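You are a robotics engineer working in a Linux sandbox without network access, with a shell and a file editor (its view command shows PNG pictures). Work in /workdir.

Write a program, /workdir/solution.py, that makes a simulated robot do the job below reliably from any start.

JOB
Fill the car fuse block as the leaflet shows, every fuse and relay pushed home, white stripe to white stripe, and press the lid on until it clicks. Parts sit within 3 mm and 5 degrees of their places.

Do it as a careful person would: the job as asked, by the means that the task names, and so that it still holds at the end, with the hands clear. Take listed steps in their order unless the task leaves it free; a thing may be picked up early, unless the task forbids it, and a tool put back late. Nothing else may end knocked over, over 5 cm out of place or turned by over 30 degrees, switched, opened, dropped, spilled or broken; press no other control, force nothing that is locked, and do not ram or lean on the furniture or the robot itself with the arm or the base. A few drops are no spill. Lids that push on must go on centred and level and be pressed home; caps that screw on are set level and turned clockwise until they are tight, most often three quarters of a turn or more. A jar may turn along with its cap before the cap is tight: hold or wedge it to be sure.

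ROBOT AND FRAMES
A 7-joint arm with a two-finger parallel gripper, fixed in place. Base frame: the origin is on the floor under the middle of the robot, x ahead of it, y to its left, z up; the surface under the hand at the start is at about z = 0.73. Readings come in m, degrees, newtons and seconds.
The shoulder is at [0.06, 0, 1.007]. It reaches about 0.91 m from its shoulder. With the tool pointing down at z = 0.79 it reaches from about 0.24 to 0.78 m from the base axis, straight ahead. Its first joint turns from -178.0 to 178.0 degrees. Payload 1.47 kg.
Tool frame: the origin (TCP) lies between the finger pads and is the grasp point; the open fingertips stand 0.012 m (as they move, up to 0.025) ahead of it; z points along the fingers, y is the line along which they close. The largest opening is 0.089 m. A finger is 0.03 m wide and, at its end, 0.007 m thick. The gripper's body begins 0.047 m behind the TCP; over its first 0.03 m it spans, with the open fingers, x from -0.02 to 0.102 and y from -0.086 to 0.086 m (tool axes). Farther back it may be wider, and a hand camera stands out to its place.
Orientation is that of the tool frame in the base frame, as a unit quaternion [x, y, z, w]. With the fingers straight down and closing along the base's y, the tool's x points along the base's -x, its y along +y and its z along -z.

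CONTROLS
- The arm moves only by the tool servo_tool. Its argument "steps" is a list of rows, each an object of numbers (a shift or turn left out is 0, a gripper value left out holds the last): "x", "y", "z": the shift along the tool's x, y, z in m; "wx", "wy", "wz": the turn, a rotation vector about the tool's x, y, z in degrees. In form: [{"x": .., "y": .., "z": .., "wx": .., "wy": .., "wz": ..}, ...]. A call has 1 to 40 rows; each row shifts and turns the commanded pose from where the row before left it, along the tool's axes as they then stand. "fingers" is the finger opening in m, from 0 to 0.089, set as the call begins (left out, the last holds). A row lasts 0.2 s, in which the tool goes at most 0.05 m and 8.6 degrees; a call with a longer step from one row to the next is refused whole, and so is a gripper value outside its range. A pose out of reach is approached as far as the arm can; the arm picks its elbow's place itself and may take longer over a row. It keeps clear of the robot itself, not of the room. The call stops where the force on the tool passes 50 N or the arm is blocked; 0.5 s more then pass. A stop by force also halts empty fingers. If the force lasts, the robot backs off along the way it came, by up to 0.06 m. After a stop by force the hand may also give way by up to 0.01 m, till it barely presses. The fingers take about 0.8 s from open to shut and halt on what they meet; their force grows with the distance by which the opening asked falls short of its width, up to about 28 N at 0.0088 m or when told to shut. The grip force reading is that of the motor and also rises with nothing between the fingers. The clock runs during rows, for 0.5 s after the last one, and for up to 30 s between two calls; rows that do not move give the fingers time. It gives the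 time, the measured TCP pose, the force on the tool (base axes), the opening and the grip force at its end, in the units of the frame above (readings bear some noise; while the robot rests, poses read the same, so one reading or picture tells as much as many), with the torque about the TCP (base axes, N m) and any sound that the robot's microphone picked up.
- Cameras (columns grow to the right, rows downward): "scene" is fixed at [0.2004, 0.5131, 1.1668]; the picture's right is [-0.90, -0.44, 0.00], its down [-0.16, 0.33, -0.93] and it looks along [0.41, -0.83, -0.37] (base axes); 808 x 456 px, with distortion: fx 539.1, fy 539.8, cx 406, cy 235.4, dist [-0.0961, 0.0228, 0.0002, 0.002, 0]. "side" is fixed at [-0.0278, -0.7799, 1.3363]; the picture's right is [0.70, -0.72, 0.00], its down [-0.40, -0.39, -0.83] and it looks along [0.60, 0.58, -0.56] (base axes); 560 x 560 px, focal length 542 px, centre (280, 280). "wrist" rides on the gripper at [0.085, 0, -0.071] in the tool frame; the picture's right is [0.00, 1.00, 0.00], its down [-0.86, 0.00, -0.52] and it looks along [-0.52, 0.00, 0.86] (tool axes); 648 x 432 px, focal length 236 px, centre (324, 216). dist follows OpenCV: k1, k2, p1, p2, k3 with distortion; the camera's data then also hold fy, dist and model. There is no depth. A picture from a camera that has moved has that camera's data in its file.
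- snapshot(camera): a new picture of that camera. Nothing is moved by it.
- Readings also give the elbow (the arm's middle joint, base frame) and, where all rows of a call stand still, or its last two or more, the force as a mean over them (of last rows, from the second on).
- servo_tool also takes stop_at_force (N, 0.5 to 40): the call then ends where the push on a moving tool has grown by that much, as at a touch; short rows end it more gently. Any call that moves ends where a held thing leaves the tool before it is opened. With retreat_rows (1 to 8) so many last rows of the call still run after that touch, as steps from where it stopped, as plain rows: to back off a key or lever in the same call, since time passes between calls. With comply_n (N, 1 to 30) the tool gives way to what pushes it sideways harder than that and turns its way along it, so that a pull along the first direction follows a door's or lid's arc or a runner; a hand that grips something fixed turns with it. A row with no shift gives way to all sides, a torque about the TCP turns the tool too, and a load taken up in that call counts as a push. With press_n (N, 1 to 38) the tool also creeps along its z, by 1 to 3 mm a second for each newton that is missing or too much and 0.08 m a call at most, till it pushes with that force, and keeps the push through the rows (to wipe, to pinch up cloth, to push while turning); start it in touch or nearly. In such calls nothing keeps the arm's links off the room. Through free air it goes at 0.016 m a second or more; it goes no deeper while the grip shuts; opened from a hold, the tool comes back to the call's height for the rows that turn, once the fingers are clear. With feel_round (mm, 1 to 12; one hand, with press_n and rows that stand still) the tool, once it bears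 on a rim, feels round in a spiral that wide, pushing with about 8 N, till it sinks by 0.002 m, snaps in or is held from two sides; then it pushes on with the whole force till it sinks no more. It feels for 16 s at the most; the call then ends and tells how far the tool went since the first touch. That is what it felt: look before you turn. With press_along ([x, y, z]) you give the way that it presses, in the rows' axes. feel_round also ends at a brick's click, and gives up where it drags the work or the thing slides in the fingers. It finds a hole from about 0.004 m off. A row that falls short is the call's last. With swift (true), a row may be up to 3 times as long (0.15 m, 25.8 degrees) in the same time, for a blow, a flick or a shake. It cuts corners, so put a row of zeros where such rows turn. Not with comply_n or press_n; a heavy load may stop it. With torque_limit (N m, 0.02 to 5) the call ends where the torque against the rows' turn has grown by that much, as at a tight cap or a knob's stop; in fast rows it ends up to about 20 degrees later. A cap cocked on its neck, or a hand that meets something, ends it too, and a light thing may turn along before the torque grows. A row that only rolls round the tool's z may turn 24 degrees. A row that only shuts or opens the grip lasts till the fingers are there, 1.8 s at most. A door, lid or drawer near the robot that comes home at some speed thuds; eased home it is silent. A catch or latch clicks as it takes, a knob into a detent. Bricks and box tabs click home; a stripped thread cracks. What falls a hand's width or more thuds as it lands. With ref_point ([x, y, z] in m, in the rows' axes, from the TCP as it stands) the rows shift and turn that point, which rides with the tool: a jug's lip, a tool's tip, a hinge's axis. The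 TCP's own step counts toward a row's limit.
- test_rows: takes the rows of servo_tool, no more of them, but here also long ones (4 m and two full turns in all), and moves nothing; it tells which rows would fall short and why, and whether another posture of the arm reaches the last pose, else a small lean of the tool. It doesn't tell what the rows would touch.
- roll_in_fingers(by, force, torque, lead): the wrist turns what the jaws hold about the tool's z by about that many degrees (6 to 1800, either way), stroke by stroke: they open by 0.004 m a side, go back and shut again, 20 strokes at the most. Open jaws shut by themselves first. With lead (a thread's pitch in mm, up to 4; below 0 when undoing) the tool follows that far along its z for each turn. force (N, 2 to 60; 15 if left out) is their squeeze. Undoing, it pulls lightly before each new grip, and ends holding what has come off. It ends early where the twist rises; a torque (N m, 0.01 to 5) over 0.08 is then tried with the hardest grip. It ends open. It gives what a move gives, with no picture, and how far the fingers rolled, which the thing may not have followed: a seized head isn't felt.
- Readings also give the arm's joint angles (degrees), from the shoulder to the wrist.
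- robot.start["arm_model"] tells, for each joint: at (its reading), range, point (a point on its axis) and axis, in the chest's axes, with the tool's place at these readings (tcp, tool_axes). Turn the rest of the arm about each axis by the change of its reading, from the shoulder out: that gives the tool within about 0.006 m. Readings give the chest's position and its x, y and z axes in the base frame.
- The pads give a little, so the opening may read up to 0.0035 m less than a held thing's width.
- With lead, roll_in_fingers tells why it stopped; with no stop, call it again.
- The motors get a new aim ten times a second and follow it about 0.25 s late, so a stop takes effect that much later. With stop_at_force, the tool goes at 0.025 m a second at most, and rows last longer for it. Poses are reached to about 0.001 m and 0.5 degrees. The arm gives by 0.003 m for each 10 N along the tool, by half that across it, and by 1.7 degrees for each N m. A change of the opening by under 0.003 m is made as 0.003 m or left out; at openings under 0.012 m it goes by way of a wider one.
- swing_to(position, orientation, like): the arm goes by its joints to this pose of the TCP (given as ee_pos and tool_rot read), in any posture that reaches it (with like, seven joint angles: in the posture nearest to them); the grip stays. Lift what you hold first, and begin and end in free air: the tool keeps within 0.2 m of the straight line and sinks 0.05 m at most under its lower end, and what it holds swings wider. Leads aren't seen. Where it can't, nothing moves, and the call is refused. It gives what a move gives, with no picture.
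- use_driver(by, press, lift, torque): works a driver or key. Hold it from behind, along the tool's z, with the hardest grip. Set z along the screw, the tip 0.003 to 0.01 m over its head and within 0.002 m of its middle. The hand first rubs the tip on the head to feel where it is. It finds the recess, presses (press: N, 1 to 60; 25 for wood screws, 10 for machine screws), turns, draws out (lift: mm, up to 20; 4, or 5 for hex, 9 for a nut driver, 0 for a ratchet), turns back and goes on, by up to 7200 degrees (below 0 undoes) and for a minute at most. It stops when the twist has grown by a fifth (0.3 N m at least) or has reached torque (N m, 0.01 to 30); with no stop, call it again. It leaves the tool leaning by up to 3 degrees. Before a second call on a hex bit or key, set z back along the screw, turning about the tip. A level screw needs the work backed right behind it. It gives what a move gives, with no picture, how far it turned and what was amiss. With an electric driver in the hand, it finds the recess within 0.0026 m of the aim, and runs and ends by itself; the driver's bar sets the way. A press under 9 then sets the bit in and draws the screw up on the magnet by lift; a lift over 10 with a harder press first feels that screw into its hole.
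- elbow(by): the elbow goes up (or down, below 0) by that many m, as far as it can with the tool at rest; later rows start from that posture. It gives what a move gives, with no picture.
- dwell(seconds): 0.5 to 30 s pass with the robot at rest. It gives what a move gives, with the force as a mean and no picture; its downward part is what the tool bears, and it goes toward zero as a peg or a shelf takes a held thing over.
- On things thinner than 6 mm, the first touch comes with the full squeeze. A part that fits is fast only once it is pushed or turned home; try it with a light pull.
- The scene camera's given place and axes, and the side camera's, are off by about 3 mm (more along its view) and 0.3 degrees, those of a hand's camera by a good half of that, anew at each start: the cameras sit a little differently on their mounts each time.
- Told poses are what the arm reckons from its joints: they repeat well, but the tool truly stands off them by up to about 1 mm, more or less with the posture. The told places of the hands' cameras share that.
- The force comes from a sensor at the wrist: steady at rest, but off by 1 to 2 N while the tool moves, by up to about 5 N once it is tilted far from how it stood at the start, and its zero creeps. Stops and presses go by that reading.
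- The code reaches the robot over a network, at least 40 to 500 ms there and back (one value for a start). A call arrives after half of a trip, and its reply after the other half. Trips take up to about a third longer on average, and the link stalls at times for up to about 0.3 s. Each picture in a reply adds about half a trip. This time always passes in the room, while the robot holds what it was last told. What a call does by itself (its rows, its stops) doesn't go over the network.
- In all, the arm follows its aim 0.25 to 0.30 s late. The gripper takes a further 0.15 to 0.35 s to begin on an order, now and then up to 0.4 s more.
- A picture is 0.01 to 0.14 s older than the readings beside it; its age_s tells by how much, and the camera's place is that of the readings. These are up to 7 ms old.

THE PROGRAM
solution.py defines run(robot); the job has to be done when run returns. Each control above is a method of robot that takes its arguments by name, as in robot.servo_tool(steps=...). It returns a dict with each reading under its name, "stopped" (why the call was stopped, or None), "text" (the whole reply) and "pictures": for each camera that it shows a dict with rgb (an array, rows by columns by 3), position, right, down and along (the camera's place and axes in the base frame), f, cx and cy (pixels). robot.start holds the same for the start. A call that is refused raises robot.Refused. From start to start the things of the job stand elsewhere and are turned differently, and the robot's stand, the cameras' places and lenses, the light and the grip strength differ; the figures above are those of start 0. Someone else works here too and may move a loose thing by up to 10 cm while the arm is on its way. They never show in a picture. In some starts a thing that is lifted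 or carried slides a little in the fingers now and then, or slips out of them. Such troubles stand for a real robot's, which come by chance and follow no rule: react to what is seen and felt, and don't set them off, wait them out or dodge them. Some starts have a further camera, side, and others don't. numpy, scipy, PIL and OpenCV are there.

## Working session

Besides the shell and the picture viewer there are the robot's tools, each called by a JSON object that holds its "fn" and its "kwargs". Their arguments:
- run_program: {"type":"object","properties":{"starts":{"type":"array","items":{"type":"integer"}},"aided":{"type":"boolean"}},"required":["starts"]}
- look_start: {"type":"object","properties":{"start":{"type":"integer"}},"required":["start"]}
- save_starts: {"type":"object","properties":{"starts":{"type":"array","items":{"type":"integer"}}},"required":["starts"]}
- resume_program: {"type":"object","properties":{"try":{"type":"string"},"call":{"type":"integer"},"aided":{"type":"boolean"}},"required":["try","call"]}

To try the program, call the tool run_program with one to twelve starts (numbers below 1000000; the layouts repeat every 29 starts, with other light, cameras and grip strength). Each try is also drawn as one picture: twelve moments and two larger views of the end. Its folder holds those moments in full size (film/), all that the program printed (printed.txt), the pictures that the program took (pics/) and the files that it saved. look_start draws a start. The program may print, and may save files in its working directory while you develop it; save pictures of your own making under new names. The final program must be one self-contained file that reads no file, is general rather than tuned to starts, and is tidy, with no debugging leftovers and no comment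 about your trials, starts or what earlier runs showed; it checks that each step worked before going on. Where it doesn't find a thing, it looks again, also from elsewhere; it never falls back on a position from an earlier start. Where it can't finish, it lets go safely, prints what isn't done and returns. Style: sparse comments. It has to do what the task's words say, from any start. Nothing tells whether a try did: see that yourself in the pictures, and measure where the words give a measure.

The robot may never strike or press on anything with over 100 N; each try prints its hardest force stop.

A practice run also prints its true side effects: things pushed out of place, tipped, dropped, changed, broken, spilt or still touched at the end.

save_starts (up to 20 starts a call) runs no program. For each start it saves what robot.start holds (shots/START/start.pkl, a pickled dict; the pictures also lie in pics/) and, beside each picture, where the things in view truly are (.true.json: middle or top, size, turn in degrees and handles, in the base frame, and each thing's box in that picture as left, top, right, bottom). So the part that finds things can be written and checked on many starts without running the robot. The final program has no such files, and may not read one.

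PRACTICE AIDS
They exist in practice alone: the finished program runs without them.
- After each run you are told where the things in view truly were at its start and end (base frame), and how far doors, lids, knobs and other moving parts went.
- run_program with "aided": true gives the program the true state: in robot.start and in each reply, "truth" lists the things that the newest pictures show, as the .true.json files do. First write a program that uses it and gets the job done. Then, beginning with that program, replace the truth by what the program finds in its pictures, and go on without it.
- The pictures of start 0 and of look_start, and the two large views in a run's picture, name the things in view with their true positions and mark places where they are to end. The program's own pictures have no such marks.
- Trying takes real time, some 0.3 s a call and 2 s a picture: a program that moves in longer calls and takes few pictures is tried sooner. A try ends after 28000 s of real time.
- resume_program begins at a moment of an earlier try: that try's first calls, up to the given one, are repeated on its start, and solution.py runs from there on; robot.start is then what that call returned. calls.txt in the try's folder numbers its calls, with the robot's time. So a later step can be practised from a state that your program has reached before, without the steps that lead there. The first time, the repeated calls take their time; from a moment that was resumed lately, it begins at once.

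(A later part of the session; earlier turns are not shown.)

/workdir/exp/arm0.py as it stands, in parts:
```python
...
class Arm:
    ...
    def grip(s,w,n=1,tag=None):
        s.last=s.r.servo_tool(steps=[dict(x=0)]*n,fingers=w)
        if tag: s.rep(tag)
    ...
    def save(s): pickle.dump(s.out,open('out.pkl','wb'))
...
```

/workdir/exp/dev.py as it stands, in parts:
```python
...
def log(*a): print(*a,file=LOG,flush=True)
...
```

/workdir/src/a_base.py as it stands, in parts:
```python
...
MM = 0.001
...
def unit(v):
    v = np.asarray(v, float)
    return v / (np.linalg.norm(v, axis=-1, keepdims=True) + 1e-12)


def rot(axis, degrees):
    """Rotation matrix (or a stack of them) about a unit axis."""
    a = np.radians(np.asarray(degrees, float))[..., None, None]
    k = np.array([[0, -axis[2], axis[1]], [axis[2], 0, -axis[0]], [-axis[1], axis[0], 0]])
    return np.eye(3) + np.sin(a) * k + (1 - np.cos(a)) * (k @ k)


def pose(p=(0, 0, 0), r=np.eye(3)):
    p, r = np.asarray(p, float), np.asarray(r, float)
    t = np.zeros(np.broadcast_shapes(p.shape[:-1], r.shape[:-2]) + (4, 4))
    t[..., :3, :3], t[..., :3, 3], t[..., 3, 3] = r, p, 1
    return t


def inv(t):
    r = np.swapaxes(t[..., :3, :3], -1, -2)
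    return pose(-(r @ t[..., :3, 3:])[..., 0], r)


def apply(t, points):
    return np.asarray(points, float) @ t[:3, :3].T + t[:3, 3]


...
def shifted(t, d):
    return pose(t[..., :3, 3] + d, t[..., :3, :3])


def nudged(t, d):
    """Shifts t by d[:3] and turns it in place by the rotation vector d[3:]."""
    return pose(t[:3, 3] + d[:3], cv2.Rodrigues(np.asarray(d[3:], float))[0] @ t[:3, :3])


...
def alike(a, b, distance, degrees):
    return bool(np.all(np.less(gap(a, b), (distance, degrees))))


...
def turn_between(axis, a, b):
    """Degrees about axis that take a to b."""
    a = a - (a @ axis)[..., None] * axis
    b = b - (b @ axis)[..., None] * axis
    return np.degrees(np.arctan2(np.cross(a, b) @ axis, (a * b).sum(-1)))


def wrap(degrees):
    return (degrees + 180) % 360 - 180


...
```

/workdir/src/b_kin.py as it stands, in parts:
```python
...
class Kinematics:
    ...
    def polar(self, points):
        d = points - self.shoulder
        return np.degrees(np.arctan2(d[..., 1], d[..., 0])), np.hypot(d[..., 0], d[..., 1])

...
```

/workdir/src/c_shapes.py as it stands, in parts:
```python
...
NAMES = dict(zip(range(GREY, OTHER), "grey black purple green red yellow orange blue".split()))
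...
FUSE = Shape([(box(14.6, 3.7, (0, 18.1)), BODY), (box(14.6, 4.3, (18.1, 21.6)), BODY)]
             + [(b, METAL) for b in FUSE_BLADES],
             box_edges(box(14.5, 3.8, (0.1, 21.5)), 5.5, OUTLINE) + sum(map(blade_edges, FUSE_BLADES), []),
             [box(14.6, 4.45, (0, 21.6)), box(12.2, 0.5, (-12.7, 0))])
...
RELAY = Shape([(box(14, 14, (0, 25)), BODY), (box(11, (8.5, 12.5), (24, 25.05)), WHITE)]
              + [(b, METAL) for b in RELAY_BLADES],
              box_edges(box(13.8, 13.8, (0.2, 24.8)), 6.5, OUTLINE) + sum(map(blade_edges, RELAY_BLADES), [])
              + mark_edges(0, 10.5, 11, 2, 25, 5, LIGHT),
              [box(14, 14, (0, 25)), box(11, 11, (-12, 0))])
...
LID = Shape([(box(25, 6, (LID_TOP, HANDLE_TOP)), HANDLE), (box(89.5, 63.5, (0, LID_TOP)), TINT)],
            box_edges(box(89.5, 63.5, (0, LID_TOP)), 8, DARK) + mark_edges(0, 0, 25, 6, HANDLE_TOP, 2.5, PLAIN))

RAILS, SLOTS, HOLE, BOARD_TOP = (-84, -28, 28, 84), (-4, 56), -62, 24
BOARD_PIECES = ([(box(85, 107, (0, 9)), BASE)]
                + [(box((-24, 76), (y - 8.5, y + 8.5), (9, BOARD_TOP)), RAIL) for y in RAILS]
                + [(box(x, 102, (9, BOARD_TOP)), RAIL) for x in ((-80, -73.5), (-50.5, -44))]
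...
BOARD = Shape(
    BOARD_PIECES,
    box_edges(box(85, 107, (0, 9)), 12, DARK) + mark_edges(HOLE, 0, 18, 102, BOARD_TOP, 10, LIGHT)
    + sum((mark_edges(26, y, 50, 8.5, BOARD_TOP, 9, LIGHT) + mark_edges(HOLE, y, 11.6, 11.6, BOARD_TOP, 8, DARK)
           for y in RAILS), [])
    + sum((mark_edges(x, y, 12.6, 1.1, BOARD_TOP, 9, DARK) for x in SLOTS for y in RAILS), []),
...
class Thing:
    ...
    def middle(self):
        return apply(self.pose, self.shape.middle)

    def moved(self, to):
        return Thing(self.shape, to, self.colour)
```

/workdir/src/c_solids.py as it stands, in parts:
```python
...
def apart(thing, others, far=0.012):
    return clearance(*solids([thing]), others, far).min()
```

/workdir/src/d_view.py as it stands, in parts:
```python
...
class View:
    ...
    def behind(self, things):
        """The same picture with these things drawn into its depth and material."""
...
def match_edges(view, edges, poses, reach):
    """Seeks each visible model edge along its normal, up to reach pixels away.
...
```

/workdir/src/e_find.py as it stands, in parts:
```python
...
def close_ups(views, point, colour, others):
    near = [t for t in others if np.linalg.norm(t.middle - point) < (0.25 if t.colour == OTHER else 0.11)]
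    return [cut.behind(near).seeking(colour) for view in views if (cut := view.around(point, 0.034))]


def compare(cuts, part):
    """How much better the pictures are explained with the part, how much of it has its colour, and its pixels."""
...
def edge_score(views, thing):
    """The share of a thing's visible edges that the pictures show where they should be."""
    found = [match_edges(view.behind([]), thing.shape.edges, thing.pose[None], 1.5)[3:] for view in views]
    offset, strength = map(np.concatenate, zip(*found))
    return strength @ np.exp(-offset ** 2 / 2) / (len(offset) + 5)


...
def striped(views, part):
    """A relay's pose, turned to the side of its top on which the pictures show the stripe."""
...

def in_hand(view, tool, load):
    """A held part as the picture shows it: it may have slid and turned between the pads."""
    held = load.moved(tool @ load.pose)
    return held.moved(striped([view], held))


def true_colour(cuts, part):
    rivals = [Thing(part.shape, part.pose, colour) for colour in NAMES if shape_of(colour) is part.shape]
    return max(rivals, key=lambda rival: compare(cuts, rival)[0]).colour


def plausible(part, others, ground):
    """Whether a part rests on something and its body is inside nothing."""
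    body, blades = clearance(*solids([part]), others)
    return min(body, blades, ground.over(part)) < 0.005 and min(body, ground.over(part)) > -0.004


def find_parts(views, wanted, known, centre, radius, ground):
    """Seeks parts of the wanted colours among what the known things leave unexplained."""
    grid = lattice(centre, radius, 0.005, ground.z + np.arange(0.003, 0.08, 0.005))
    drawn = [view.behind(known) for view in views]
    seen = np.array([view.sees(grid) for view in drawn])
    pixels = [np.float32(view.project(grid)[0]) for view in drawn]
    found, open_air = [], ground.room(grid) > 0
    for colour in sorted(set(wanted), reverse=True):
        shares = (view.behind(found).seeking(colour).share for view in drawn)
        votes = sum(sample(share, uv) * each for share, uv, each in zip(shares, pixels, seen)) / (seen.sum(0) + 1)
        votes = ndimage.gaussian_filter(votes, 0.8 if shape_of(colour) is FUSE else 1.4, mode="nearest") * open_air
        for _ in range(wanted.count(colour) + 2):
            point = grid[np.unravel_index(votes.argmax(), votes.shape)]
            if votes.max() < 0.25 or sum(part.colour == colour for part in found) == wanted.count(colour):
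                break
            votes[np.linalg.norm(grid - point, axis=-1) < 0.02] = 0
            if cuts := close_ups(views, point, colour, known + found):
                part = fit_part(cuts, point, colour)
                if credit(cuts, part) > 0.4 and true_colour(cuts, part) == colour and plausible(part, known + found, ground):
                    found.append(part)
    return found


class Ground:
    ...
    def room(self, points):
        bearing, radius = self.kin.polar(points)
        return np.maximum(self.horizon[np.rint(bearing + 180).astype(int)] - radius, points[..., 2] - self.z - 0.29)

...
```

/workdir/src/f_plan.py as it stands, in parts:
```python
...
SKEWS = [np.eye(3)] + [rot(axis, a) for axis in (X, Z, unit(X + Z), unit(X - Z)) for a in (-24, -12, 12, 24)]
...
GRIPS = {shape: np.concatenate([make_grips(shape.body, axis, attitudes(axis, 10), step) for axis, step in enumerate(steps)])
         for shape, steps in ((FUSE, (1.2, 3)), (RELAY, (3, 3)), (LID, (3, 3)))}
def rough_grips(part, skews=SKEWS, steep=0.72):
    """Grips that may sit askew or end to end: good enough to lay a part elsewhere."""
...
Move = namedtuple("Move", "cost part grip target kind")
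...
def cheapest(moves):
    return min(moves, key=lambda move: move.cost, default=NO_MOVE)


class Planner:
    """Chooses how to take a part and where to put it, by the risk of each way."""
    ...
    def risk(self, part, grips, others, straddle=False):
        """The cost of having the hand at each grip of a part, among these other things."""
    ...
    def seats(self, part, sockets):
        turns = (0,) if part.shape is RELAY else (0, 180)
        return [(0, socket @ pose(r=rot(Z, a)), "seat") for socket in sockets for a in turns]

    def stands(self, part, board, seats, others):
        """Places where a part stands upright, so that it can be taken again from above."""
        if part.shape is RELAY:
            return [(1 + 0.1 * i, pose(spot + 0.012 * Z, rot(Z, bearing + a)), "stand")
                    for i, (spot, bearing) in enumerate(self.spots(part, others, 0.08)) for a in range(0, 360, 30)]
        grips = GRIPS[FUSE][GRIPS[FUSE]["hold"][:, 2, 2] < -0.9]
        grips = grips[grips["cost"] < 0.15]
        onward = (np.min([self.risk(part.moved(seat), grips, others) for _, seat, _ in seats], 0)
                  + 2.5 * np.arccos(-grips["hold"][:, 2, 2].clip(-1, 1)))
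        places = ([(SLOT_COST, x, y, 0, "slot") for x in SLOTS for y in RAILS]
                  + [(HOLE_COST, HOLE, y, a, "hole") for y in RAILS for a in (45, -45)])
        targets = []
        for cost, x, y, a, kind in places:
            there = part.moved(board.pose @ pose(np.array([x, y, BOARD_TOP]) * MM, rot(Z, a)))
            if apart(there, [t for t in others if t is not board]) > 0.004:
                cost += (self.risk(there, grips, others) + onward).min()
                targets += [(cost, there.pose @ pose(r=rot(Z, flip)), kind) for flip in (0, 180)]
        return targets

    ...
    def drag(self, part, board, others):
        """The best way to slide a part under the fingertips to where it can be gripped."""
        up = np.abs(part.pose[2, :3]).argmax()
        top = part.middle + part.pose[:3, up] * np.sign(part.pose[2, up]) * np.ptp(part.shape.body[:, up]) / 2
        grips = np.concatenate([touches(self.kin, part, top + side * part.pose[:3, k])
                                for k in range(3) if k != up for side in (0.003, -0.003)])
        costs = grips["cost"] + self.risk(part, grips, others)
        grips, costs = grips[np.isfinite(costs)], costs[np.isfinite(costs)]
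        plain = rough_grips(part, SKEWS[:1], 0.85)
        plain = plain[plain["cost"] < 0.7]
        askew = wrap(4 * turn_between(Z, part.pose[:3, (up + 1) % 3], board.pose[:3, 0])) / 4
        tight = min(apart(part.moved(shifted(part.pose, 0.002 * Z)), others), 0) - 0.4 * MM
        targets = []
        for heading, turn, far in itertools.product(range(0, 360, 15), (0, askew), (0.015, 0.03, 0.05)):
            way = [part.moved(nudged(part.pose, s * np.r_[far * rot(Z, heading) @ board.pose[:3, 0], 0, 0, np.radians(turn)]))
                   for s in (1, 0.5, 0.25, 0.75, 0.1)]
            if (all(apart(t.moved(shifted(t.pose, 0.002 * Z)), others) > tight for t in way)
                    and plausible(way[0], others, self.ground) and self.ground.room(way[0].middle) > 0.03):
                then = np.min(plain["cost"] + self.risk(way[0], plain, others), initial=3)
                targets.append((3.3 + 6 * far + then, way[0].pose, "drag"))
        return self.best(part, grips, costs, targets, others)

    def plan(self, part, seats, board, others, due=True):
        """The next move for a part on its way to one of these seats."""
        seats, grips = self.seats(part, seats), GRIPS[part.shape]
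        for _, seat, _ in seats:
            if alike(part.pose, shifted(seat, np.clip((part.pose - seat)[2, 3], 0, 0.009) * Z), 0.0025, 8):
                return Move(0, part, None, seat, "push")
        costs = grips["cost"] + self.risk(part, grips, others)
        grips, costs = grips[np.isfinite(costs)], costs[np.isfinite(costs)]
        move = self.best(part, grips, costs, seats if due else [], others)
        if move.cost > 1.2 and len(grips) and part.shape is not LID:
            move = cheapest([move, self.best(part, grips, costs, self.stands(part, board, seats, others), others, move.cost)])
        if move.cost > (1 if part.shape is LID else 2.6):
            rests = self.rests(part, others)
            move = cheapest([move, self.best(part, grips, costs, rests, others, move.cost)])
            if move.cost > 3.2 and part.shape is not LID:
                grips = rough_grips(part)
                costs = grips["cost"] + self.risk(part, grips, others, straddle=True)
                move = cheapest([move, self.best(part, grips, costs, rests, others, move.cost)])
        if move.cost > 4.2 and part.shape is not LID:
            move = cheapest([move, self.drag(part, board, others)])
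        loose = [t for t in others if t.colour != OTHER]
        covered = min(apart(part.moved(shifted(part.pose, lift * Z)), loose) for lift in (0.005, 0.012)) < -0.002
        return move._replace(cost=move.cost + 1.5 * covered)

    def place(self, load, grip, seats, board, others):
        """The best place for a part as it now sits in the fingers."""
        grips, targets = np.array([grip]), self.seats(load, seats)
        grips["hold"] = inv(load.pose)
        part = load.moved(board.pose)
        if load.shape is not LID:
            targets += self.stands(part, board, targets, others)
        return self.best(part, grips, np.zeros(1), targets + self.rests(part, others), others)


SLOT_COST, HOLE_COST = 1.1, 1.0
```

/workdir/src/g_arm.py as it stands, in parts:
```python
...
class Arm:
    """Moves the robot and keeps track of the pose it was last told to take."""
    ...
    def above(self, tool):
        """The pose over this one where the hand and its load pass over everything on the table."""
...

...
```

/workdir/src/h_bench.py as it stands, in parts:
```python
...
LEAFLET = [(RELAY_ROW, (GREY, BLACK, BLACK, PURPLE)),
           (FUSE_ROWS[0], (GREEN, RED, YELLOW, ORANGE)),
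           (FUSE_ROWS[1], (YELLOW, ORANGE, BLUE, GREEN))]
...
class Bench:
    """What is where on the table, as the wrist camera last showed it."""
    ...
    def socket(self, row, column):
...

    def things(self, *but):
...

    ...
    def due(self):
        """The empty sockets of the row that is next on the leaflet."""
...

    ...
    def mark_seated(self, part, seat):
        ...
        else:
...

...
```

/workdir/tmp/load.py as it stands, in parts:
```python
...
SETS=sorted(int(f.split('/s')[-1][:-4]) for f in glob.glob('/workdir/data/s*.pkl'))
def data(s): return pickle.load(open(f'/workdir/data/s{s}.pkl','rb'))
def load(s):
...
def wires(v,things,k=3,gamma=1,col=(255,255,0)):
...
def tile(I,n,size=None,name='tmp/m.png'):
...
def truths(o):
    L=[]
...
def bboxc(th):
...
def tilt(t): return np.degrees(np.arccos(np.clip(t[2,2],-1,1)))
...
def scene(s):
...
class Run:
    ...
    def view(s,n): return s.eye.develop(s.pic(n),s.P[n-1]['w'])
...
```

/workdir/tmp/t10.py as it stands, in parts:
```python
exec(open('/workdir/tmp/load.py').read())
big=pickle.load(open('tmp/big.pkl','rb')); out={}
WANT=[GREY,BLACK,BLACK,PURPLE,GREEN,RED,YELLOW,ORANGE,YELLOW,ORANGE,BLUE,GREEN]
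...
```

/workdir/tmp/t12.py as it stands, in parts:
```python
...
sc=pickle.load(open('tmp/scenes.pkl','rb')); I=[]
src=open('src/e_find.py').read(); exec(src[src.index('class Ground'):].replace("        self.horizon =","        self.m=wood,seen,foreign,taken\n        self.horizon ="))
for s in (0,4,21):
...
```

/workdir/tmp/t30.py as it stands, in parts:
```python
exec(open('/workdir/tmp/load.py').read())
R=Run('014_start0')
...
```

```bash
cd /workdir && python3 - <<'E'
import re
p='src/e_find.py'; s=open(p).read()
s=s.replace('''def in_hand(view, tool, load):
    """A held part as the picture shows it: it may have slid and turned between the pads."""
    held = load.moved(tool @ load.pose)
    return held.moved(striped([view], held))


''','')
s=s.replace('''mode="nearest") * open_air
''','''mode="nearest")
        votes = (votes - ndimage.grey_opening(votes, (1, 13, 13))) * open_air
''')
open(p,'w').write(s)
E
cat > tmp/t31.py <<'E'
exec(open('/workdir/tmp/load.py').read())
big=pickle.load(open('tmp/big.pkl','rb')); out={}
WANT=[GREY,BLACK,BLACK,PURPLE,GREEN,RED,YELLOW,ORANGE,YELLOW,ORANGE,BLUE,GREEN]+list(NAMES)
def es2(views, thing):
    found = [match_edges(view.behind([thing]), thing.shape.edges, thing.pose[None], 1.5)[3:] for view in views]
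    offset, strength = map(np.concatenate, zip(*found))
    return strength @ np.exp(-offset ** 2 / 2) / (len(offset) + 5)
_c=credit
def work(s):
    global credit
    L=[]
    o,eye,V=load(s); tr=[t for t in truths(o) if 'maxi' in t['name'] or 'cube' in t['name']]
    kin,g,known,P=scene(s)
    def credit(cuts,p):
        e=min([np.linalg.norm(bboxc(p)-t['centre'])*1000+abs(tilt(p.pose)-t['tilt'])/4 for t in tr if t['name'].split()[0]==NAMES[p.colour]])
        gain,agree,area=compare(cuts,p); L.append((s,p.colour,e,_c(cuts,p),edge_score(cuts,p),es2(cuts,p),agree,gain/area,area)); return _c(cuts,p)
    for sub in ((0,2,4),(1,3,5)):
        find_parts([V[f'ring{k}'] for k in sub if f'ring{k}' in V],WANT,known,known[1].middle,.25,g)
    return L
from multiprocessing import Pool
with Pool(2) as pool: A=np.array(sum(pool.map(work,SETS,1),[]))
np.save('tmp/cred.npy',A)
E
time python3 tmp/t31.py; python3 - <<'E'
import numpy as np
np.set_printoptions(precision=2,suppress=True,linewidth=200)
A=np.load('/workdir/tmp/cred.npy'); T=A[A[:,2]<4]; M=A[(A[:,2]>=4)&(A[:,2]<20)]; F=A[A[:,2]>=20]
print(len(T),len(M),len(F))
for c in range(8,16): print(c,np.percentile(T[T[:,1]==c][:,3:],2,axis=0),np.percentile(T[T[:,1]==c][:,3:],50,axis=0))
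print(T[np.argsort(T[:,3])[:10]]); print(M[np.argsort(-M[:,3])[:10]]); print(F[np.argsort(-F[:,3])[:22]])
E
```

```text
566 192 538
8 [  0.     0.44   0.5    0.9    0.   115.34] [   0.53    0.59    0.64    0.97    3.75 3752.5 ]
9 [  0.     0.46   0.5    0.67  -0.1  937.6 ] [   0.55    0.61    0.65    0.79    2.66 3897.  ]
10 [  0.     0.52   0.58   0.87  -0.02 598.6 ] [   0.54    0.61    0.67    0.95    3.86 3944.  ]
11 [  0.01   0.51   0.54   0.83   0.02 480.12] [   0.64    0.66    0.67    0.94    4.19 2276.  ]
12 [  0.     0.57   0.6    0.82  -0.   757.46] [   0.64    0.65    0.66    0.94    4.   2194.5 ]
13 [  0.01   0.55   0.56   0.87   0.01 623.04] [   0.67    0.69    0.7     0.98    4.01 2228.  ]
14 [  0.     0.54   0.55   0.82   0.   211.4 ] [   0.64    0.65    0.67    0.98    3.96 2038.  ]
15 [  0.     0.48   0.48   0.83   0.   146.8 ] [   0.62    0.67    0.68    0.93    4.09 1929.5 ]
[[   0.     14.      0.62    0.      0.63    0.64    0.95   -0.   1224.  ]
 [   1.      9.      2.45    0.      0.69    0.69    0.84   -0.01 3673.  ]
 [   1.      9.      1.26    0.      0.65    0.65    0.79   -0.04 2910.  ]
 [   1.      9.      1.76    0.      0.69    0.69    0.86   -0.01 3745.  ]
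 [  21.     11.      1.64    0.      0.66    0.67    0.9    -0.   1887.  ]
 [  18.     10.      1.97    0.      0.76    0.76    0.93   -0.02  703.  ]
 [  18.      9.      2.28    0.      0.71    0.71    0.8    -0.04 1258.  ]
 [  18.      9.      1.92    0.      0.71    0.71    0.74   -0.01 4046.  ]
 [   3.     12.      1.5     0.      0.7     0.7     0.94   -0.   1991.  ]
 [  13.     10.      1.11    0.      0.63    0.63    0.96   -0.04 3507.  ]]
[[   3.     14.      5.2     0.7     0.7     0.68    1.      4.43 1474.  ]
 [   8.     13.      4.8     0.67    0.67    0.64    1.      4.65 1319.  ]
 [  11.     11.      6.67    0.66    0.66    0.67    0.99    3.91 1398.  ]
 [  16.     13.      4.12    0.66    0.66    0.64    0.99    4.55 1617.  ]
 [  20.     14.      5.03    0.65    0.65    0.64    0.99    4.16 1998.  ]
 [   0.     15.     11.09    0.64    0.64    0.64    0.93    4.22 1716.  ]
 [  16.     13.      5.01    0.63    0.63    0.63    0.99    4.58 1595.  ]
 [  10.     13.      4.02    0.59    0.59    0.64    0.99    4.88 1450.  ]
 [  18.     11.     15.08    0.58    0.58    0.58    0.99    4.37 1910.  ]
 [  11.     14.     13.41    0.58    0.58    0.58    0.99    4.27 1530.  ]]
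[[    2.       9.     307.47     0.62     0.62     0.62     0.97     3.71  1476.  ]
 [    4.      12.      89.04     0.61     0.61     0.49     0.9      0.84   494.  ]
 [   16.       9.     156.96     0.52     0.52     0.5      0.89     3.25  2110.  ]
 [   22.       9.      27.97     0.51     0.51     0.51     0.73     1.73  3802.  ]
 [   11.       9.     259.65     0.5      0.5      0.5      0.9      3.31  2000.  ]
 [    3.      13.      64.7      0.47     0.47     0.41     0.94     3.29  1337.  ]
 [    1.      15.     286.63     0.44     0.46     0.48     0.66     2.64   679.  ]
 [    5.      12.     233.8      0.41     0.41     0.42     0.93     2.13   563.  ]
 [   11.       9.      29.06     0.41     0.41     0.45     0.73     1.44  3653.  ]
 [   21.       8.     330.09     0.41     0.41     0.4      1.       4.04  2266.  ]
 [   23.       8.     344.96     0.39     0.39     0.31     0.85     3.08 12182.  ]
 [    0.       9.     143.43     0.39     0.39     0.32     0.96     5.75  1106.  ]
 [   16.      12.     307.98     0.37     0.37     0.37     0.82     2.15   657.  ]
 [   23.       8.     437.99     0.36     0.36     0.37     0.97     4.    1407.  ]
 [   20.      12.     239.98     0.36     0.36     0.36     0.89     2.06   511.  ]
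 [   16.      12.     312.7      0.36     0.36     0.37     0.79     1.03   660.  ]
 [    3.       9.      34.38     0.34     0.34     0.32     0.74     1.46  4484.  ]
 [   10.       9.     344.89     0.34     0.34     0.29     0.94     4.15  2117.  ]
 [   18.      11.      45.77     0.34     0.34     0.34     0.99     3.84  1738.  ]
 [   22.       8.     218.45     0.33     0.33     0.3      0.92     3.29 13887.  ]
 [   12.       8.     340.36     0.33     0.33     0.24     0.95     3.68  5986.  ]
 [   12.       9.     151.42     0.33     0.33     0.31     0.83     3.94  2559.  ]]
real	2m9.167s
user	4m14.734s
sys	0m0.321s
```

```bash
cd /workdir && sed -e 's/return _c(cuts,p)$/return (e>20 and _c(cuts,p)>.4 and (print(s,NAMES[p.colour],bboxc(p),true_colour(cuts,p)==p.colour,plausible(p,known+P,g)) or I.append(np.hstack([cv2.resize(wires(c,[p],3),(160,160)) for c in (cuts*3)[:3]]))),_c(cuts,p))[1]/' -e 's/^    L=\[\]/    L=[]; I=[]/' -e 's/    return L$/    return I/' -e '/^with Pool/,$d' tmp/t31.py > tmp/t32.py; cat >> tmp/t32.py <<'E'
with Pool(2) as pool: tile(sum(pool.map(work,[1,2,3,4,5,11,16,21,22],1),[]),2)
E
python3 tmp/t32.py | sort -n
```

```text
1 blue [ 0.77 -0.1   0.81] True False
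2 black [0.77 0.35 0.81] True False
3 yellow [0.41 0.57 0.79] True False
4 red [0.61 0.29 0.75] True False
5 red [0.7  0.28 0.74] True False
11 black [ 0.76 -0.11  0.81] True False
11 black [0.68 0.11 0.76] True False
16 black [0.72 0.41 0.81] True False
21 grey [0.23 0.82 0.79] True False
22 black [0.7  0.06 0.76] True False
```

View /workdir/tmp/m.png

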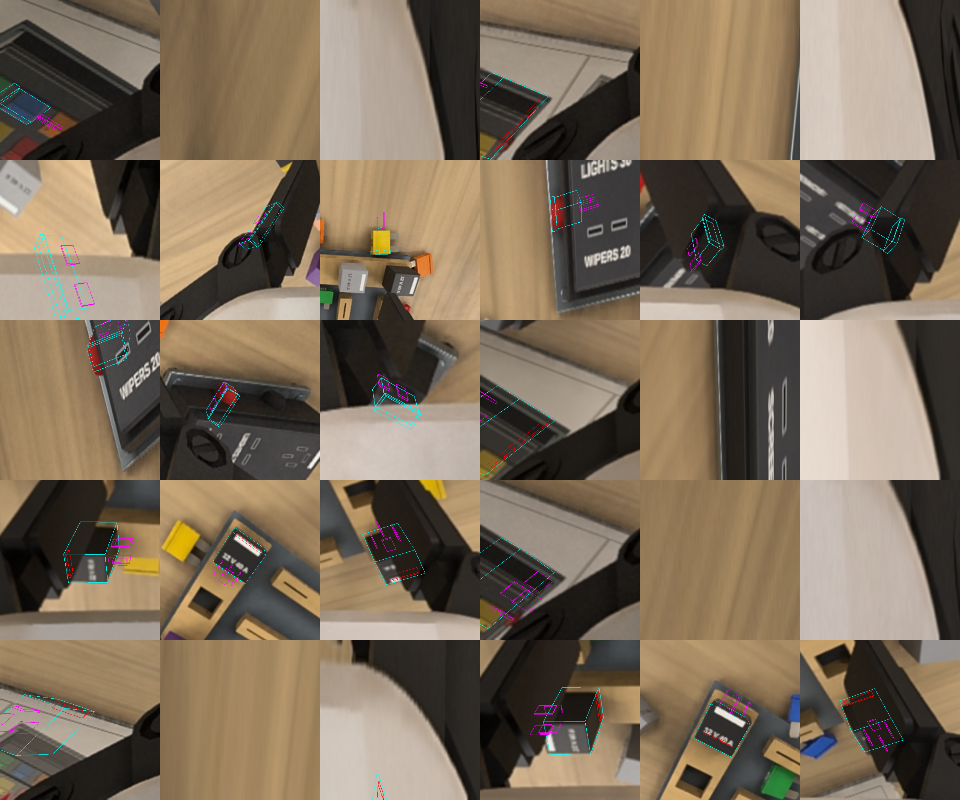

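```bash
cd /workdir && python3 - <<'E'
def sub(p,*pairs):
    s=open(p).read()
    for a,b in zip(pairs[::2],pairs[1::2]):
        assert s.count(a)==1,(p,a,s.count(a)); s=s.replace(a,b)
    open(p,'w').write(s)
open('tmp/sub.py','w').write('''def sub(p,*pairs):
    p='/workdir/'+p; s=open(p).read()
    for a,b in zip(pairs[::2],pairs[1::2]):
        assert s.count(a)==1,(p,a,s.count(a)); s=s.replace(a,b)
    open(p,'w').write(s)
def cut(p,a,b,new):
    p='/workdir/'+p; s=open(p).read(); assert s.count(a)==1,(a,s.count(a)); i=s.index(a); j=s.index(b,i+1) if b else len(s)
    open(p,'w').write(s[:i]+new+s[j:])
''')
exec(open('tmp/sub.py').read())
sub('src/e_find.py','match_edges(view.behind([]), thing','match_edges(view.behind([thing]), thing')
cut('src/f_plan.py','    def plan(self','    def place(','''    def plan(self, part, seats, board, others):
        """The next move for a part on its way to one of these seats; with none, a move out of the way."""
        seats, grips, lid = self.seats(part, seats), GRIPS[part.shape], part.shape is LID
        for _, seat, _ in seats:
            if alike(part.pose, shifted(seat, np.clip((part.pose - seat)[2, 3], 0, 0.009) * Z), 0.0025, 8):
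                return Move(0, part, None, seat, "push")
        costs = grips["cost"] + self.risk(part, grips, others, straddle=lid)
        grips, costs = grips[np.isfinite(costs)], costs[np.isfinite(costs)]
        move = self.best(part, grips, costs, seats, others)
        if move.cost > 1.2 and len(grips) and seats and not lid:
            stands = self.stands(part, board, seats, others)
            move = cheapest([move, self.best(part, grips, costs, stands, others, move.cost)])
        if move.cost > (1 if lid else 2.6):
            rests = self.rests(part, others)
            move = cheapest([move, self.best(part, grips, costs, rests, others, move.cost)])
            if move.cost > 3.2 and not lid:
                grips = rough_grips(part)
                costs = grips["cost"] + self.risk(part, grips, others, straddle=True)
                move = cheapest([move, self.best(part, grips, costs, rests, others, move.cost)])
        if move.cost > 4.2 and not lid:
            move = cheapest([move, self.drag(part, board, others)])
        loose = [t for t in others if t.colour != OTHER]
        covered = min(apart(part.moved(shifted(part.pose, lift * Z)), loose) for lift in (0.005, 0.012)) < -0.002
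        return move._replace(cost=move.cost + 1.5 * covered)

    def choose(self, bench):
        """The best move for a part that is due, or else for one that is in its way."""
        board, moves = bench.large[BOARD], {}
        for part in sorted(filter(bench.seats, [*bench.loose, bench.large[LID]]), key=lambda t: -t.pose[2, 2]):
            moves[part] = self.plan(part, bench.seats(part), board, bench.things(part))
            if moves[part].cost < 2:
                break
        best = cheapest(moves.values())
        for part in moves if best.cost > 3.4 else ():
            near = {t: d for t in bench.loose if t not in moves and (d := np.linalg.norm(t.middle - part.middle)) < 0.07}
            if near and self.plan(part, bench.seats(part), board, bench.things(part, *near)).cost < best.cost - 0.4:
                aside = [self.plan(t, [], board, bench.things(t)) for t in near]
                aside = [move._replace(cost=move.cost + 40 * near[move.part]) for move in aside if move.cost < best.cost]
                if aside:
                    return cheapest(aside)
        return best

''')
sub('src/f_plan.py','''

SLOT_COST, HOLE_COST = 1.1, 1.0
''','','(SLOT_COST, x','(1, x','(HOLE_COST, HOLE','(1.5, HOLE',
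'''        if load.shape is not LID:
            targets +=''','''        if load.shape is RELAY or load.shape is FUSE and seats:
            targets +=''',
'''        turns = (0,) if part.shape is RELAY else (0, 180)
        return [(0, socket''','''        """A relay goes straight in only from upright, where its stripe can be checked from above."""
        turns = (0,) if part.shape is RELAY else (0, 180)
        cost = np.inf if part.shape is RELAY and part.pose[2, 2] < 0.7 else 0
        return [(cost, socket''')
E
cat > tmp/t14.py <<'E'
exec(open('/workdir/tmp/load.py').read())
def lean(T): return int(round(np.degrees(np.arccos(np.clip(-T[2,2],-1,1)))*(1 if T[2,0]>-.01 else -1)))
def bench_of(s):
    kin,g,K,P=scene(s); arm=Arm.__new__(Arm); arm.kin,arm.ground=kin,g
    b=Bench(arm); b.large={t.shape:t for t in K}; b.loose=P; return b,Planner(kin,g)
def work(s):
    b,pl=bench_of(s); log=[]; t0=time.time()
    for it in range(60):
        m=pl.choose(b)
        if not m.part: log.append('FAIL'+str([NAMES[LEAFLET[r][1][c]] for r,c in b.due()])); break
        aside='' if b.seats(m.part) else '*'
        log.append(f"{aside}{NAMES.get(m.part.colour,'lid')[:3]}:{m.kind}{m.cost:.1f}"+(f"({lean(m.part.pose@m.grip['hold'])},{lean(m.target@m.grip['hold'])})" if aside or m.part.shape is LID or m.cost>dict(seat=.6,stand=2,hole=0,slot=2.4,rest=3.7,drag=0)[m.kind] else ''))
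        m.part.pose=m.target
        if m.kind=='seat': b.mark_seated(m.part,m.target)
        if b.closed: break
    print(s,'%.0fs'%(time.time()-t0),len(log),*[l for l in log if '(' in l or 'FAIL' in l][:18],flush=True)
if __name__=='__main__' and 't14' in sys.argv[0]:
    from multiprocessing import Pool
    with Pool(2) as pool: pool.map(work,list(map(int,sys.argv[1:] or SETS)),1)
E
time python3 tmp/t14.py
```

```text
0 25s 28 lid:seat0.1(0,0)
1 53s 60 gre:rest4.0(4,0) ora:drag4.3(0,0) ora:drag4.2(0,0) ora:drag4.2(0,0) ora:drag4.2(0,0) ora:drag4.2(0,0) ora:drag4.2(0,0) ora:drag4.2(0,0) ora:drag4.2(0,0) ora:drag4.2(0,0) ora:drag4.2(0,0) ora:drag4.2(0,0) ora:drag4.2(0,0) ora:drag4.2(0,0) ora:drag4.2(0,0) ora:drag4.2(0,0) ora:drag4.2(0,0) ora:drag4.2(0,0)
2 49s 33 gre:drag3.9(0,0) red:drag4.6(0,0) blu:seat1.4(-37,10) yel:slot3.2(36,-50) gre:drag3.8(0,0) lid:rest1.9(70,70) lid:seat0.1(0,0)
4 38s 29 yel:rest3.8(4,0) lid:seat0.6(10,10)
3 66s 31 ora:drag3.7(0,0) ora:slot2.6(-18,70) yel:drag4.1(0,0) yel:slot2.8(-32,60) gre:drag4.4(0,0) lid:seat1.1(20,20)
8 36s 30 ora:drag3.8(0,0) gre:rest4.1(3,0) lid:seat0.7(10,10)
5 92s 35 red:slot2.9(37,-50) gre:rest3.7(4,0) ora:drag4.0(0,0) yel:drag3.8(0,0) ora:rest4.3(3,0) gre:drag4.8(0,0) gre:rest3.8(-4,0) lid:rest1.3(40,40) lid:seat0.1(0,0)
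10 33s 28 blu:slot2.6(-29,60) ora:slot2.6(61,-40) yel:drag3.8(0,0) gre:rest4.1(3,0) lid:seat0.6(10,10)
9 82s 33 gre:drag4.1(-10,-10) yel:rest4.1(-4,0) ora:drag4.3(0,0) gre:rest4.5(25,-8) lid:seat0.9(10,10)
11 33s 28 red:drag3.7(0,0) ora:drag3.7(0,0) lid:seat0.1(0,0)
12 59s 34 ora:drag3.9(0,0) ora:slot2.8(-33,60) ora:drag4.4(0,0) yel:drag4.5(0,0) lid:seat0.1(0,0)
13 44s 30 yel:drag3.7(0,0) yel:drag3.9(10,10) yel:slot2.8(-37,50) lid:seat0.6(10,10)
16 44s 32 lid:rest1.3(-30,-30) lid:seat0.1(0,0)
20 29s 25 yel:seat0.6(46,0) ora:drag3.7(0,0) gre:drag4.4(0,0) lid:seat0.3(0,0)
18 76s 35 gre:drag3.7(0,0) ora:drag3.7(0,0) blu:drag3.9(0,0) yel:drag4.0(0,0) gre:drag4.2(10,10) lid:seat0.1(0,0)
22 41s 29 gre:slot2.6(-24,60) ora:rest4.1(4,0) gre:rest4.3(-4,0) lid:seat0.1(0,0)
21 92s 60 gre:seat0.6(10,10) ora:slot2.5(-29,50) red:slot2.8(-36,50) yel:drag6.5(0,0) yel:drag6.4(0,0) yel:drag6.4(0,0) yel:drag4.2(0,0) blu:slot2.5(-27,60) ora:drag4.3(0,0) yel:drag6.4(0,0) yel:drag6.4(0,0) yel:drag6.4(0,0) yel:drag6.4(0,0) yel:drag6.4(0,0) yel:drag6.4(0,0) yel:drag6.4(0,0) yel:drag6.4(0,0) yel:drag6.4(0,0)
23 68s 60 red:drag3.8(0,0) red:slot2.5(-18,70) yel:drag3.8(0,0) ora:drag3.8(0,0) blu:drag4.3(0,0) gre:drag6.6(-10,-10) gre:drag6.6(10,10) gre:drag6.6(-10,-10) gre:drag6.6(10,10) gre:drag6.6(-10,-10) gre:drag6.6(10,10) gre:drag6.6(-10,-10) gre:drag6.6(10,10) gre:drag6.6(-10,-10) gre:drag6.6(10,10) gre:drag6.6(-10,-10) gre:drag6.6(10,10) gre:drag6.6(-10,-10)
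real	8m20.730s
user	15m21.842s
sys	0m19.217s
```

```bash
cd /workdir && cat > tmp/t33.py <<'E'
exec(open('/workdir/tmp/t14.py').read())
I=[]
for s,col in ((1,ORANGE),(21,YELLOW),(23,GREEN)):
    b,pl=bench_of(s); o,eye,V=load(s); board=b.large[BOARD]
    for p in [p for p in b.loose if p.colour==col]:
        S=[b.socket(1,0)]; oth=list(b.large.values())
        m=pl.plan(p,S,board,oth); L=inv(board.pose)@p.pose
        print(s,m.kind,round(m.cost,2),apply(L,p.shape.middle)*1000,'ax',L[:3,0],L[:3,2],'r',pl.kin.polar(p.middle)[1],'out',board.pose[:3,:3].T@unit((p.middle-pl.kin.shoulder)*[1,1,0]))
        if m.kind=='drag':
            cuts=close_ups([V[k] for k in V if k[0]=='r'],p.middle,p.colour,b.things(p)); cuts.sort(key=lambda c:-compare([c],p)[2])
            I+=[wires(c,[p,p.moved(m.target)],3) for c in cuts[:2]]
            for k in range(2):
                p.pose=m.target; L=inv(board.pose)@p.pose; m=pl.plan(p,S,board,oth); print('    ',apply(L,p.shape.middle)*1000,L[:3,2],m.kind,round(m.cost,2))
tile(I,4,(300,300))
E
python3 tmp/t33.py
```

```text
1 drag 4.15 [ 59.83 116.13  10.1 ] ax [ 0.17  0.89 -0.43] [ 0.98 -0.18  0.03] r 0.6630682955208754 out [0.02 1.   0.  ]
     [ 49.22 126.73  10.1 ] [ 0.98 -0.18  0.03] drag 4.15
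     [ 34.22 126.73  10.1 ] [ 0.98 -0.18  0.03] drag 4.15
1 seat 0.13 [ 69.89 -94.3   33.24] ax [-0.99 -0.16  0.  ] [-0.03  0.21  0.98] r 0.45301793464267515 out [0.05 1.   0.  ]
21 drag 6.46 [-24.64 -54.65  12.35] ax [-0.15 -0.99 -0.02] [-0.99  0.15  0.07] r 0.6033339571064605 out [-0.06  1.    0.  ]
     [ -9.76 -56.28  12.35] [-1.   -0.    0.07] drag 6.44
     [  5.24 -56.28  12.35] [-1.   -0.    0.07] drag 6.44
21 drag 6.44 [-23.94   3.19  12.34] ax [ 0.23 -0.97 -0.01] [-0.97 -0.23  0.07] r 0.6610559380001967 out [-0.05  1.    0.  ]
     [-8.94  3.19 12.34] [-0.97 -0.23  0.07] drag 6.44
     [-23.94   3.19  12.34] [-0.97 -0.23  0.07] drag 6.44
23 rest 2.99 [119.24  95.18   3.26] ax [-0.5   0.87 -0.  ] [0.87 0.5  0.05] r 0.7329003675153829 out [0.29 0.96 0.  ]
23 drag 6.63 [ -1.57 120.25   7.6 ] ax [-0.21  0.93 -0.3 ] [ 0.98  0.2  -0.04] r 0.7327710014233326 out [0.12 0.99 0.  ]
     [-16.06 116.37   7.6 ] [ 0.98  0.2  -0.04] drag 6.63
     [ -1.06 116.37   7.6 ] [ 0.98  0.2  -0.04] drag 6.63
```

View /workdir/tmp/m.png

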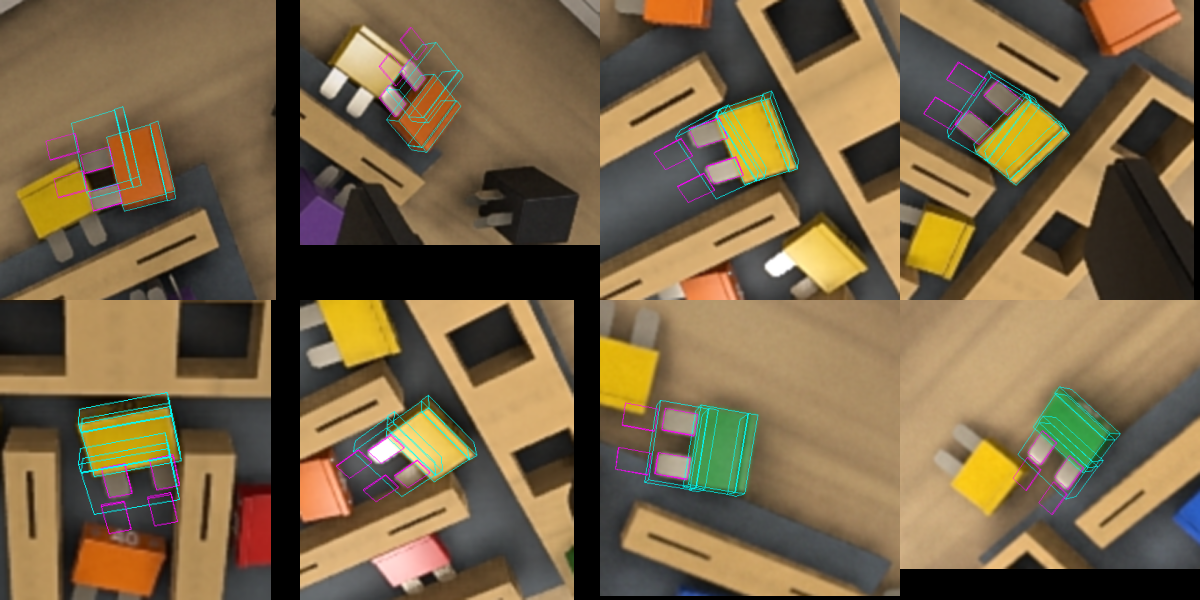

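```bash
cd /workdir && cat > tmp/t34.py <<'E'
exec(open('/workdir/tmp/load.py').read())
rows=[]
for s in SETS:
    o=data(s); kin,g,K,P=scene(s)
    for t in truths(o):
        if 'maxi' not in t['name'] and 'cube' not in t['name']: continue
        p=min([p for p in P if NAMES[p.colour]==t['name'].split()[0]],key=lambda p:np.linalg.norm(bboxc(p)-t['centre']))
        up=np.abs(p.pose[2,:3]).argmax(); off=np.degrees(np.arccos(abs(p.pose[2,up])))
        rows.append((p.shape is FUSE,up,off,tilt(p.pose),t['tilt'],(p.middle[2]-.73)*1000,(t['foot_top_z'][0]-.73)*1000,(t['foot_top_z'][1]-t['foot_top_z'][0])*1000))
A=np.array(rows,float)
F=A[(A[:,0]==1)&(A[:,1]==1)]; fl=F[(F[:,7]<9.5)&(F[:,4]==90)]
print(len(F),len(fl)); 
for z in np.unique(fl[:,6].round()): k=fl[fl[:,6].round()==z]; print(z,len(k),np.percentile(k[:,[2,3,5]],[0,50,100],axis=0).T.ravel())
o=F[~((F[:,7]<9.5)&(F[:,4]==90))]; print(o[np.argsort(o[:,2])][:14,2:])
R=A[A[:,0]==0]; print(np.sort(R[:,2]).round(1))
E
python3 tmp/t34.py
```

```text
136 3
8.0 2 [ 0.46  0.8   1.15 89.77 90.46 91.15 12.43 12.48 12.52]
13.0 1 [ 1.36  1.36  1.36 88.74 88.74 88.74 17.05 17.05 17.05]
[[ 0.45 90.27 87.    3.26 -2.   11.  ]
 [ 0.46 89.8  87.    3.62 -2.   11.  ]
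 [ 0.75 89.83 87.    3.78 -2.   11.  ]
 [ 0.8  89.71 87.    2.73 -2.   11.  ]
 [ 1.15 90.01 87.    3.28 -2.   11.  ]
 [ 1.15 89.72 87.    3.29 -2.   11.  ]
 [ 1.34 88.87 87.    3.28 -2.   11.  ]
 [ 1.51 88.75 87.    4.49 -2.   11.  ]
 [ 1.71 88.96 87.    4.55 -2.   11.  ]
 [ 1.86 88.14 87.   12.42  7.   11.  ]
 [ 1.96 88.05 87.    3.16 -2.   11.  ]
 [ 2.03 89.08 87.    4.07 -2.   11.  ]
 [ 2.07 88.45 87.    4.   -2.   11.  ]
 [ 2.14 89.79 87.    3.37 -2.   11.  ]]
[ 0.1  0.2  0.2  0.2  0.2  0.2  0.3  0.3  0.4  0.4  0.5  0.5  0.5  0.5  0.5  0.5  0.5  0.6  0.6  0.6  0.7  0.7  0.7  0.7  0.7  0.8  0.8  0.8  0.8  0.8  0.9  0.9  0.9  0.9  0.9  1.   1.1  1.1  1.2  1.2  1.2  1.2  1.3
  1.3  1.4  1.4  1.4  1.4  1.5  1.5  1.5  1.6  1.6  1.7  1.8  1.9  1.9  2.   2.2  5.8  8.3  9.2 15.8 16.8 18.1 19.  19.5 20.  21.  22.6 24.8 29. ]
```

```bash
cd /workdir && python3 - <<'E'
exec(open('tmp/sub.py').read())
sub('src/e_find.py','''def find_parts(''','''def laid_flat(part, z):
    """The part as it would lie on the table, on the board's floor and on its rails; a fuse's cap props it up."""
    up = np.abs(part.pose[2, :3]).argmax()
    normal = part.pose[:3, up] * np.sign(part.pose[2, up])
    axis = unit(np.cross(normal, Z))
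    turn, height = rot(axis, turn_between(axis, normal, Z)) @ part.pose[:3, :3], np.ptp(part.shape.body[:, up]) / 2
    if part.shape is FUSE and up == 1:
        turn, height = rot(np.cross(turn[:, 2], Z), 2.5) @ turn, 0.004
    return [part.moved(pose(np.r_[part.middle[:2], z + level * MM + height], turn) @ pose(-part.shape.middle))
            for level in (0, BOARD_FLOOR, BOARD_TOP)]


def find_parts(''',
'''                if credit(cuts, part) > 0.4 and true_colour(cuts, part) == colour and plausible(part, known + found, ground):
                    found.append(part)
''','''                if (credit(cuts, part) > 0.4 and true_colour(cuts, part) == colour
                        and plausible(part, known + found, ground)):
                    found.append(next((t for t in laid_flat(part, ground.z) if alike(t.pose, part.pose, 0.002, 5)), part))
''')
s=open('src/c_shapes.py').read()
s=s.replace('RAILS, SLOTS, HOLE, BOARD_TOP = (-84, -28, 28, 84), (-4, 56), -62, 24','RAILS, SLOTS, HOLE = (-84, -28, 28, 84), (-4, 56), -62\nRAISED = BOARD_FLOOR, BOARD_TOP = 9, 24').replace('(9, BOARD_TOP)','RAISED').replace('107, (0, 9))','107, (0, BOARD_FLOOR))')
open('src/c_shapes.py','w').write(s)
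cut('src/f_plan.py','''        plain = rough_grips(part, SKEWS[:1], 0.85)''','''        return self.best(part, grips, costs, targets, others)''','''        shapes = [*laid_flat(part, self.ground.z)[:2], part]
        plain = [(each := rough_grips(t, SKEWS[:1], 0.85))[each["cost"] < 0.7] for t in shapes]
        askew = wrap(4 * turn_between(Z, part.pose[:3, (up + 1) % 3], board.pose[:3, 0])) / 4

        def free(thing):
            return apart(thing.moved(shifted(thing.pose, 0.002 * Z)), others)

        tight, targets = min(free(part), 0) - 0.4 * MM, []
        for heading, turn, far in itertools.product(range(0, 360, 15), (0, askew), (0.015, 0.03, 0.05)):
            slide = np.r_[far * rot(Z, heading) @ board.pose[:3, 0], 0, 0, np.radians(turn)]
            if all(free(part.moved(nudged(part.pose, s * slide))) > tight for s in (1, 0.5, 0.25, 0.75, 0.1)):
                ends = zip((t.moved(nudged(t.pose, slide)) for t in shapes), plain)
                end, after = next(pair for pair in ends if free(pair[0]) > tight)
                if plausible(end, others, self.ground) and self.ground.room(end.middle) > 0.03:
                    then = np.min(after["cost"] + self.risk(end, after, others), initial=3)
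                    targets.append((3.3 + 6 * far + then, nudged(part.pose, slide), "drag"))
''')
sub('tmp/t14.py','''        m.part.pose=m.target
''','''        m.part.pose=m.target
        if m.kind in('drag','rest'): m.part.pose=next((t.pose for t in laid_flat(m.part,.73)[:2] if apart(t.moved(shifted(t.pose,.002*Z)),b.things(m.part))>-.0004),m.target)
''')
E
python3 tmp/t10.py | grep -v "^[0-9]* 12 .*[0-9] *$"; time python3 tmp/t14.py 1 21 23 5
```

```text
   black cube relay [0.432, 0.431, 0.744] tilt 90 err 0.8 dtilt 5 dyaw 0
1 25s 29 ora:drag3.8(0,0) gre:rest4.0(3,0) lid:seat0.1(0,0)
21 36s 32 gre:seat0.6(10,10) ora:slot2.5(-29,50) red:slot3.0(-37,50) yel:drag4.3(0,0) ora:rest3.9(3,0) yel:drag4.3(0,0) lid:rest1.4(50,50) lid:seat0.1(0,0)
23 73s 60 red:drag3.8(0,0) red:slot2.5(-17,70) ora:drag3.7(0,0) yel:rest4.1(-3,0) blu:drag4.3(0,0) gre:drag4.5(-10,-10) gre:drag4.5(-10,-10) gre:drag4.5(-10,-10) gre:drag4.5(-10,-10) gre:drag4.5(-10,-10) gre:drag4.5(-10,-10) gre:drag4.5(-10,-10) gre:drag4.5(-10,-10) gre:drag4.5(-10,-10) gre:drag4.5(-10,-10) gre:drag4.5(-10,-10) gre:drag4.5(-10,-10) gre:drag4.5(-10,-10)
5 81s 36 ora:drag3.9(0,0) yel:drag3.7(0,0) ora:rest4.0(3,0) gre:drag4.4(0,0) lid:rest1.3(40,40) lid:seat0.1(0,0)
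real	1m57.977s
user	3m25.375s
sys	0m6.227s
```

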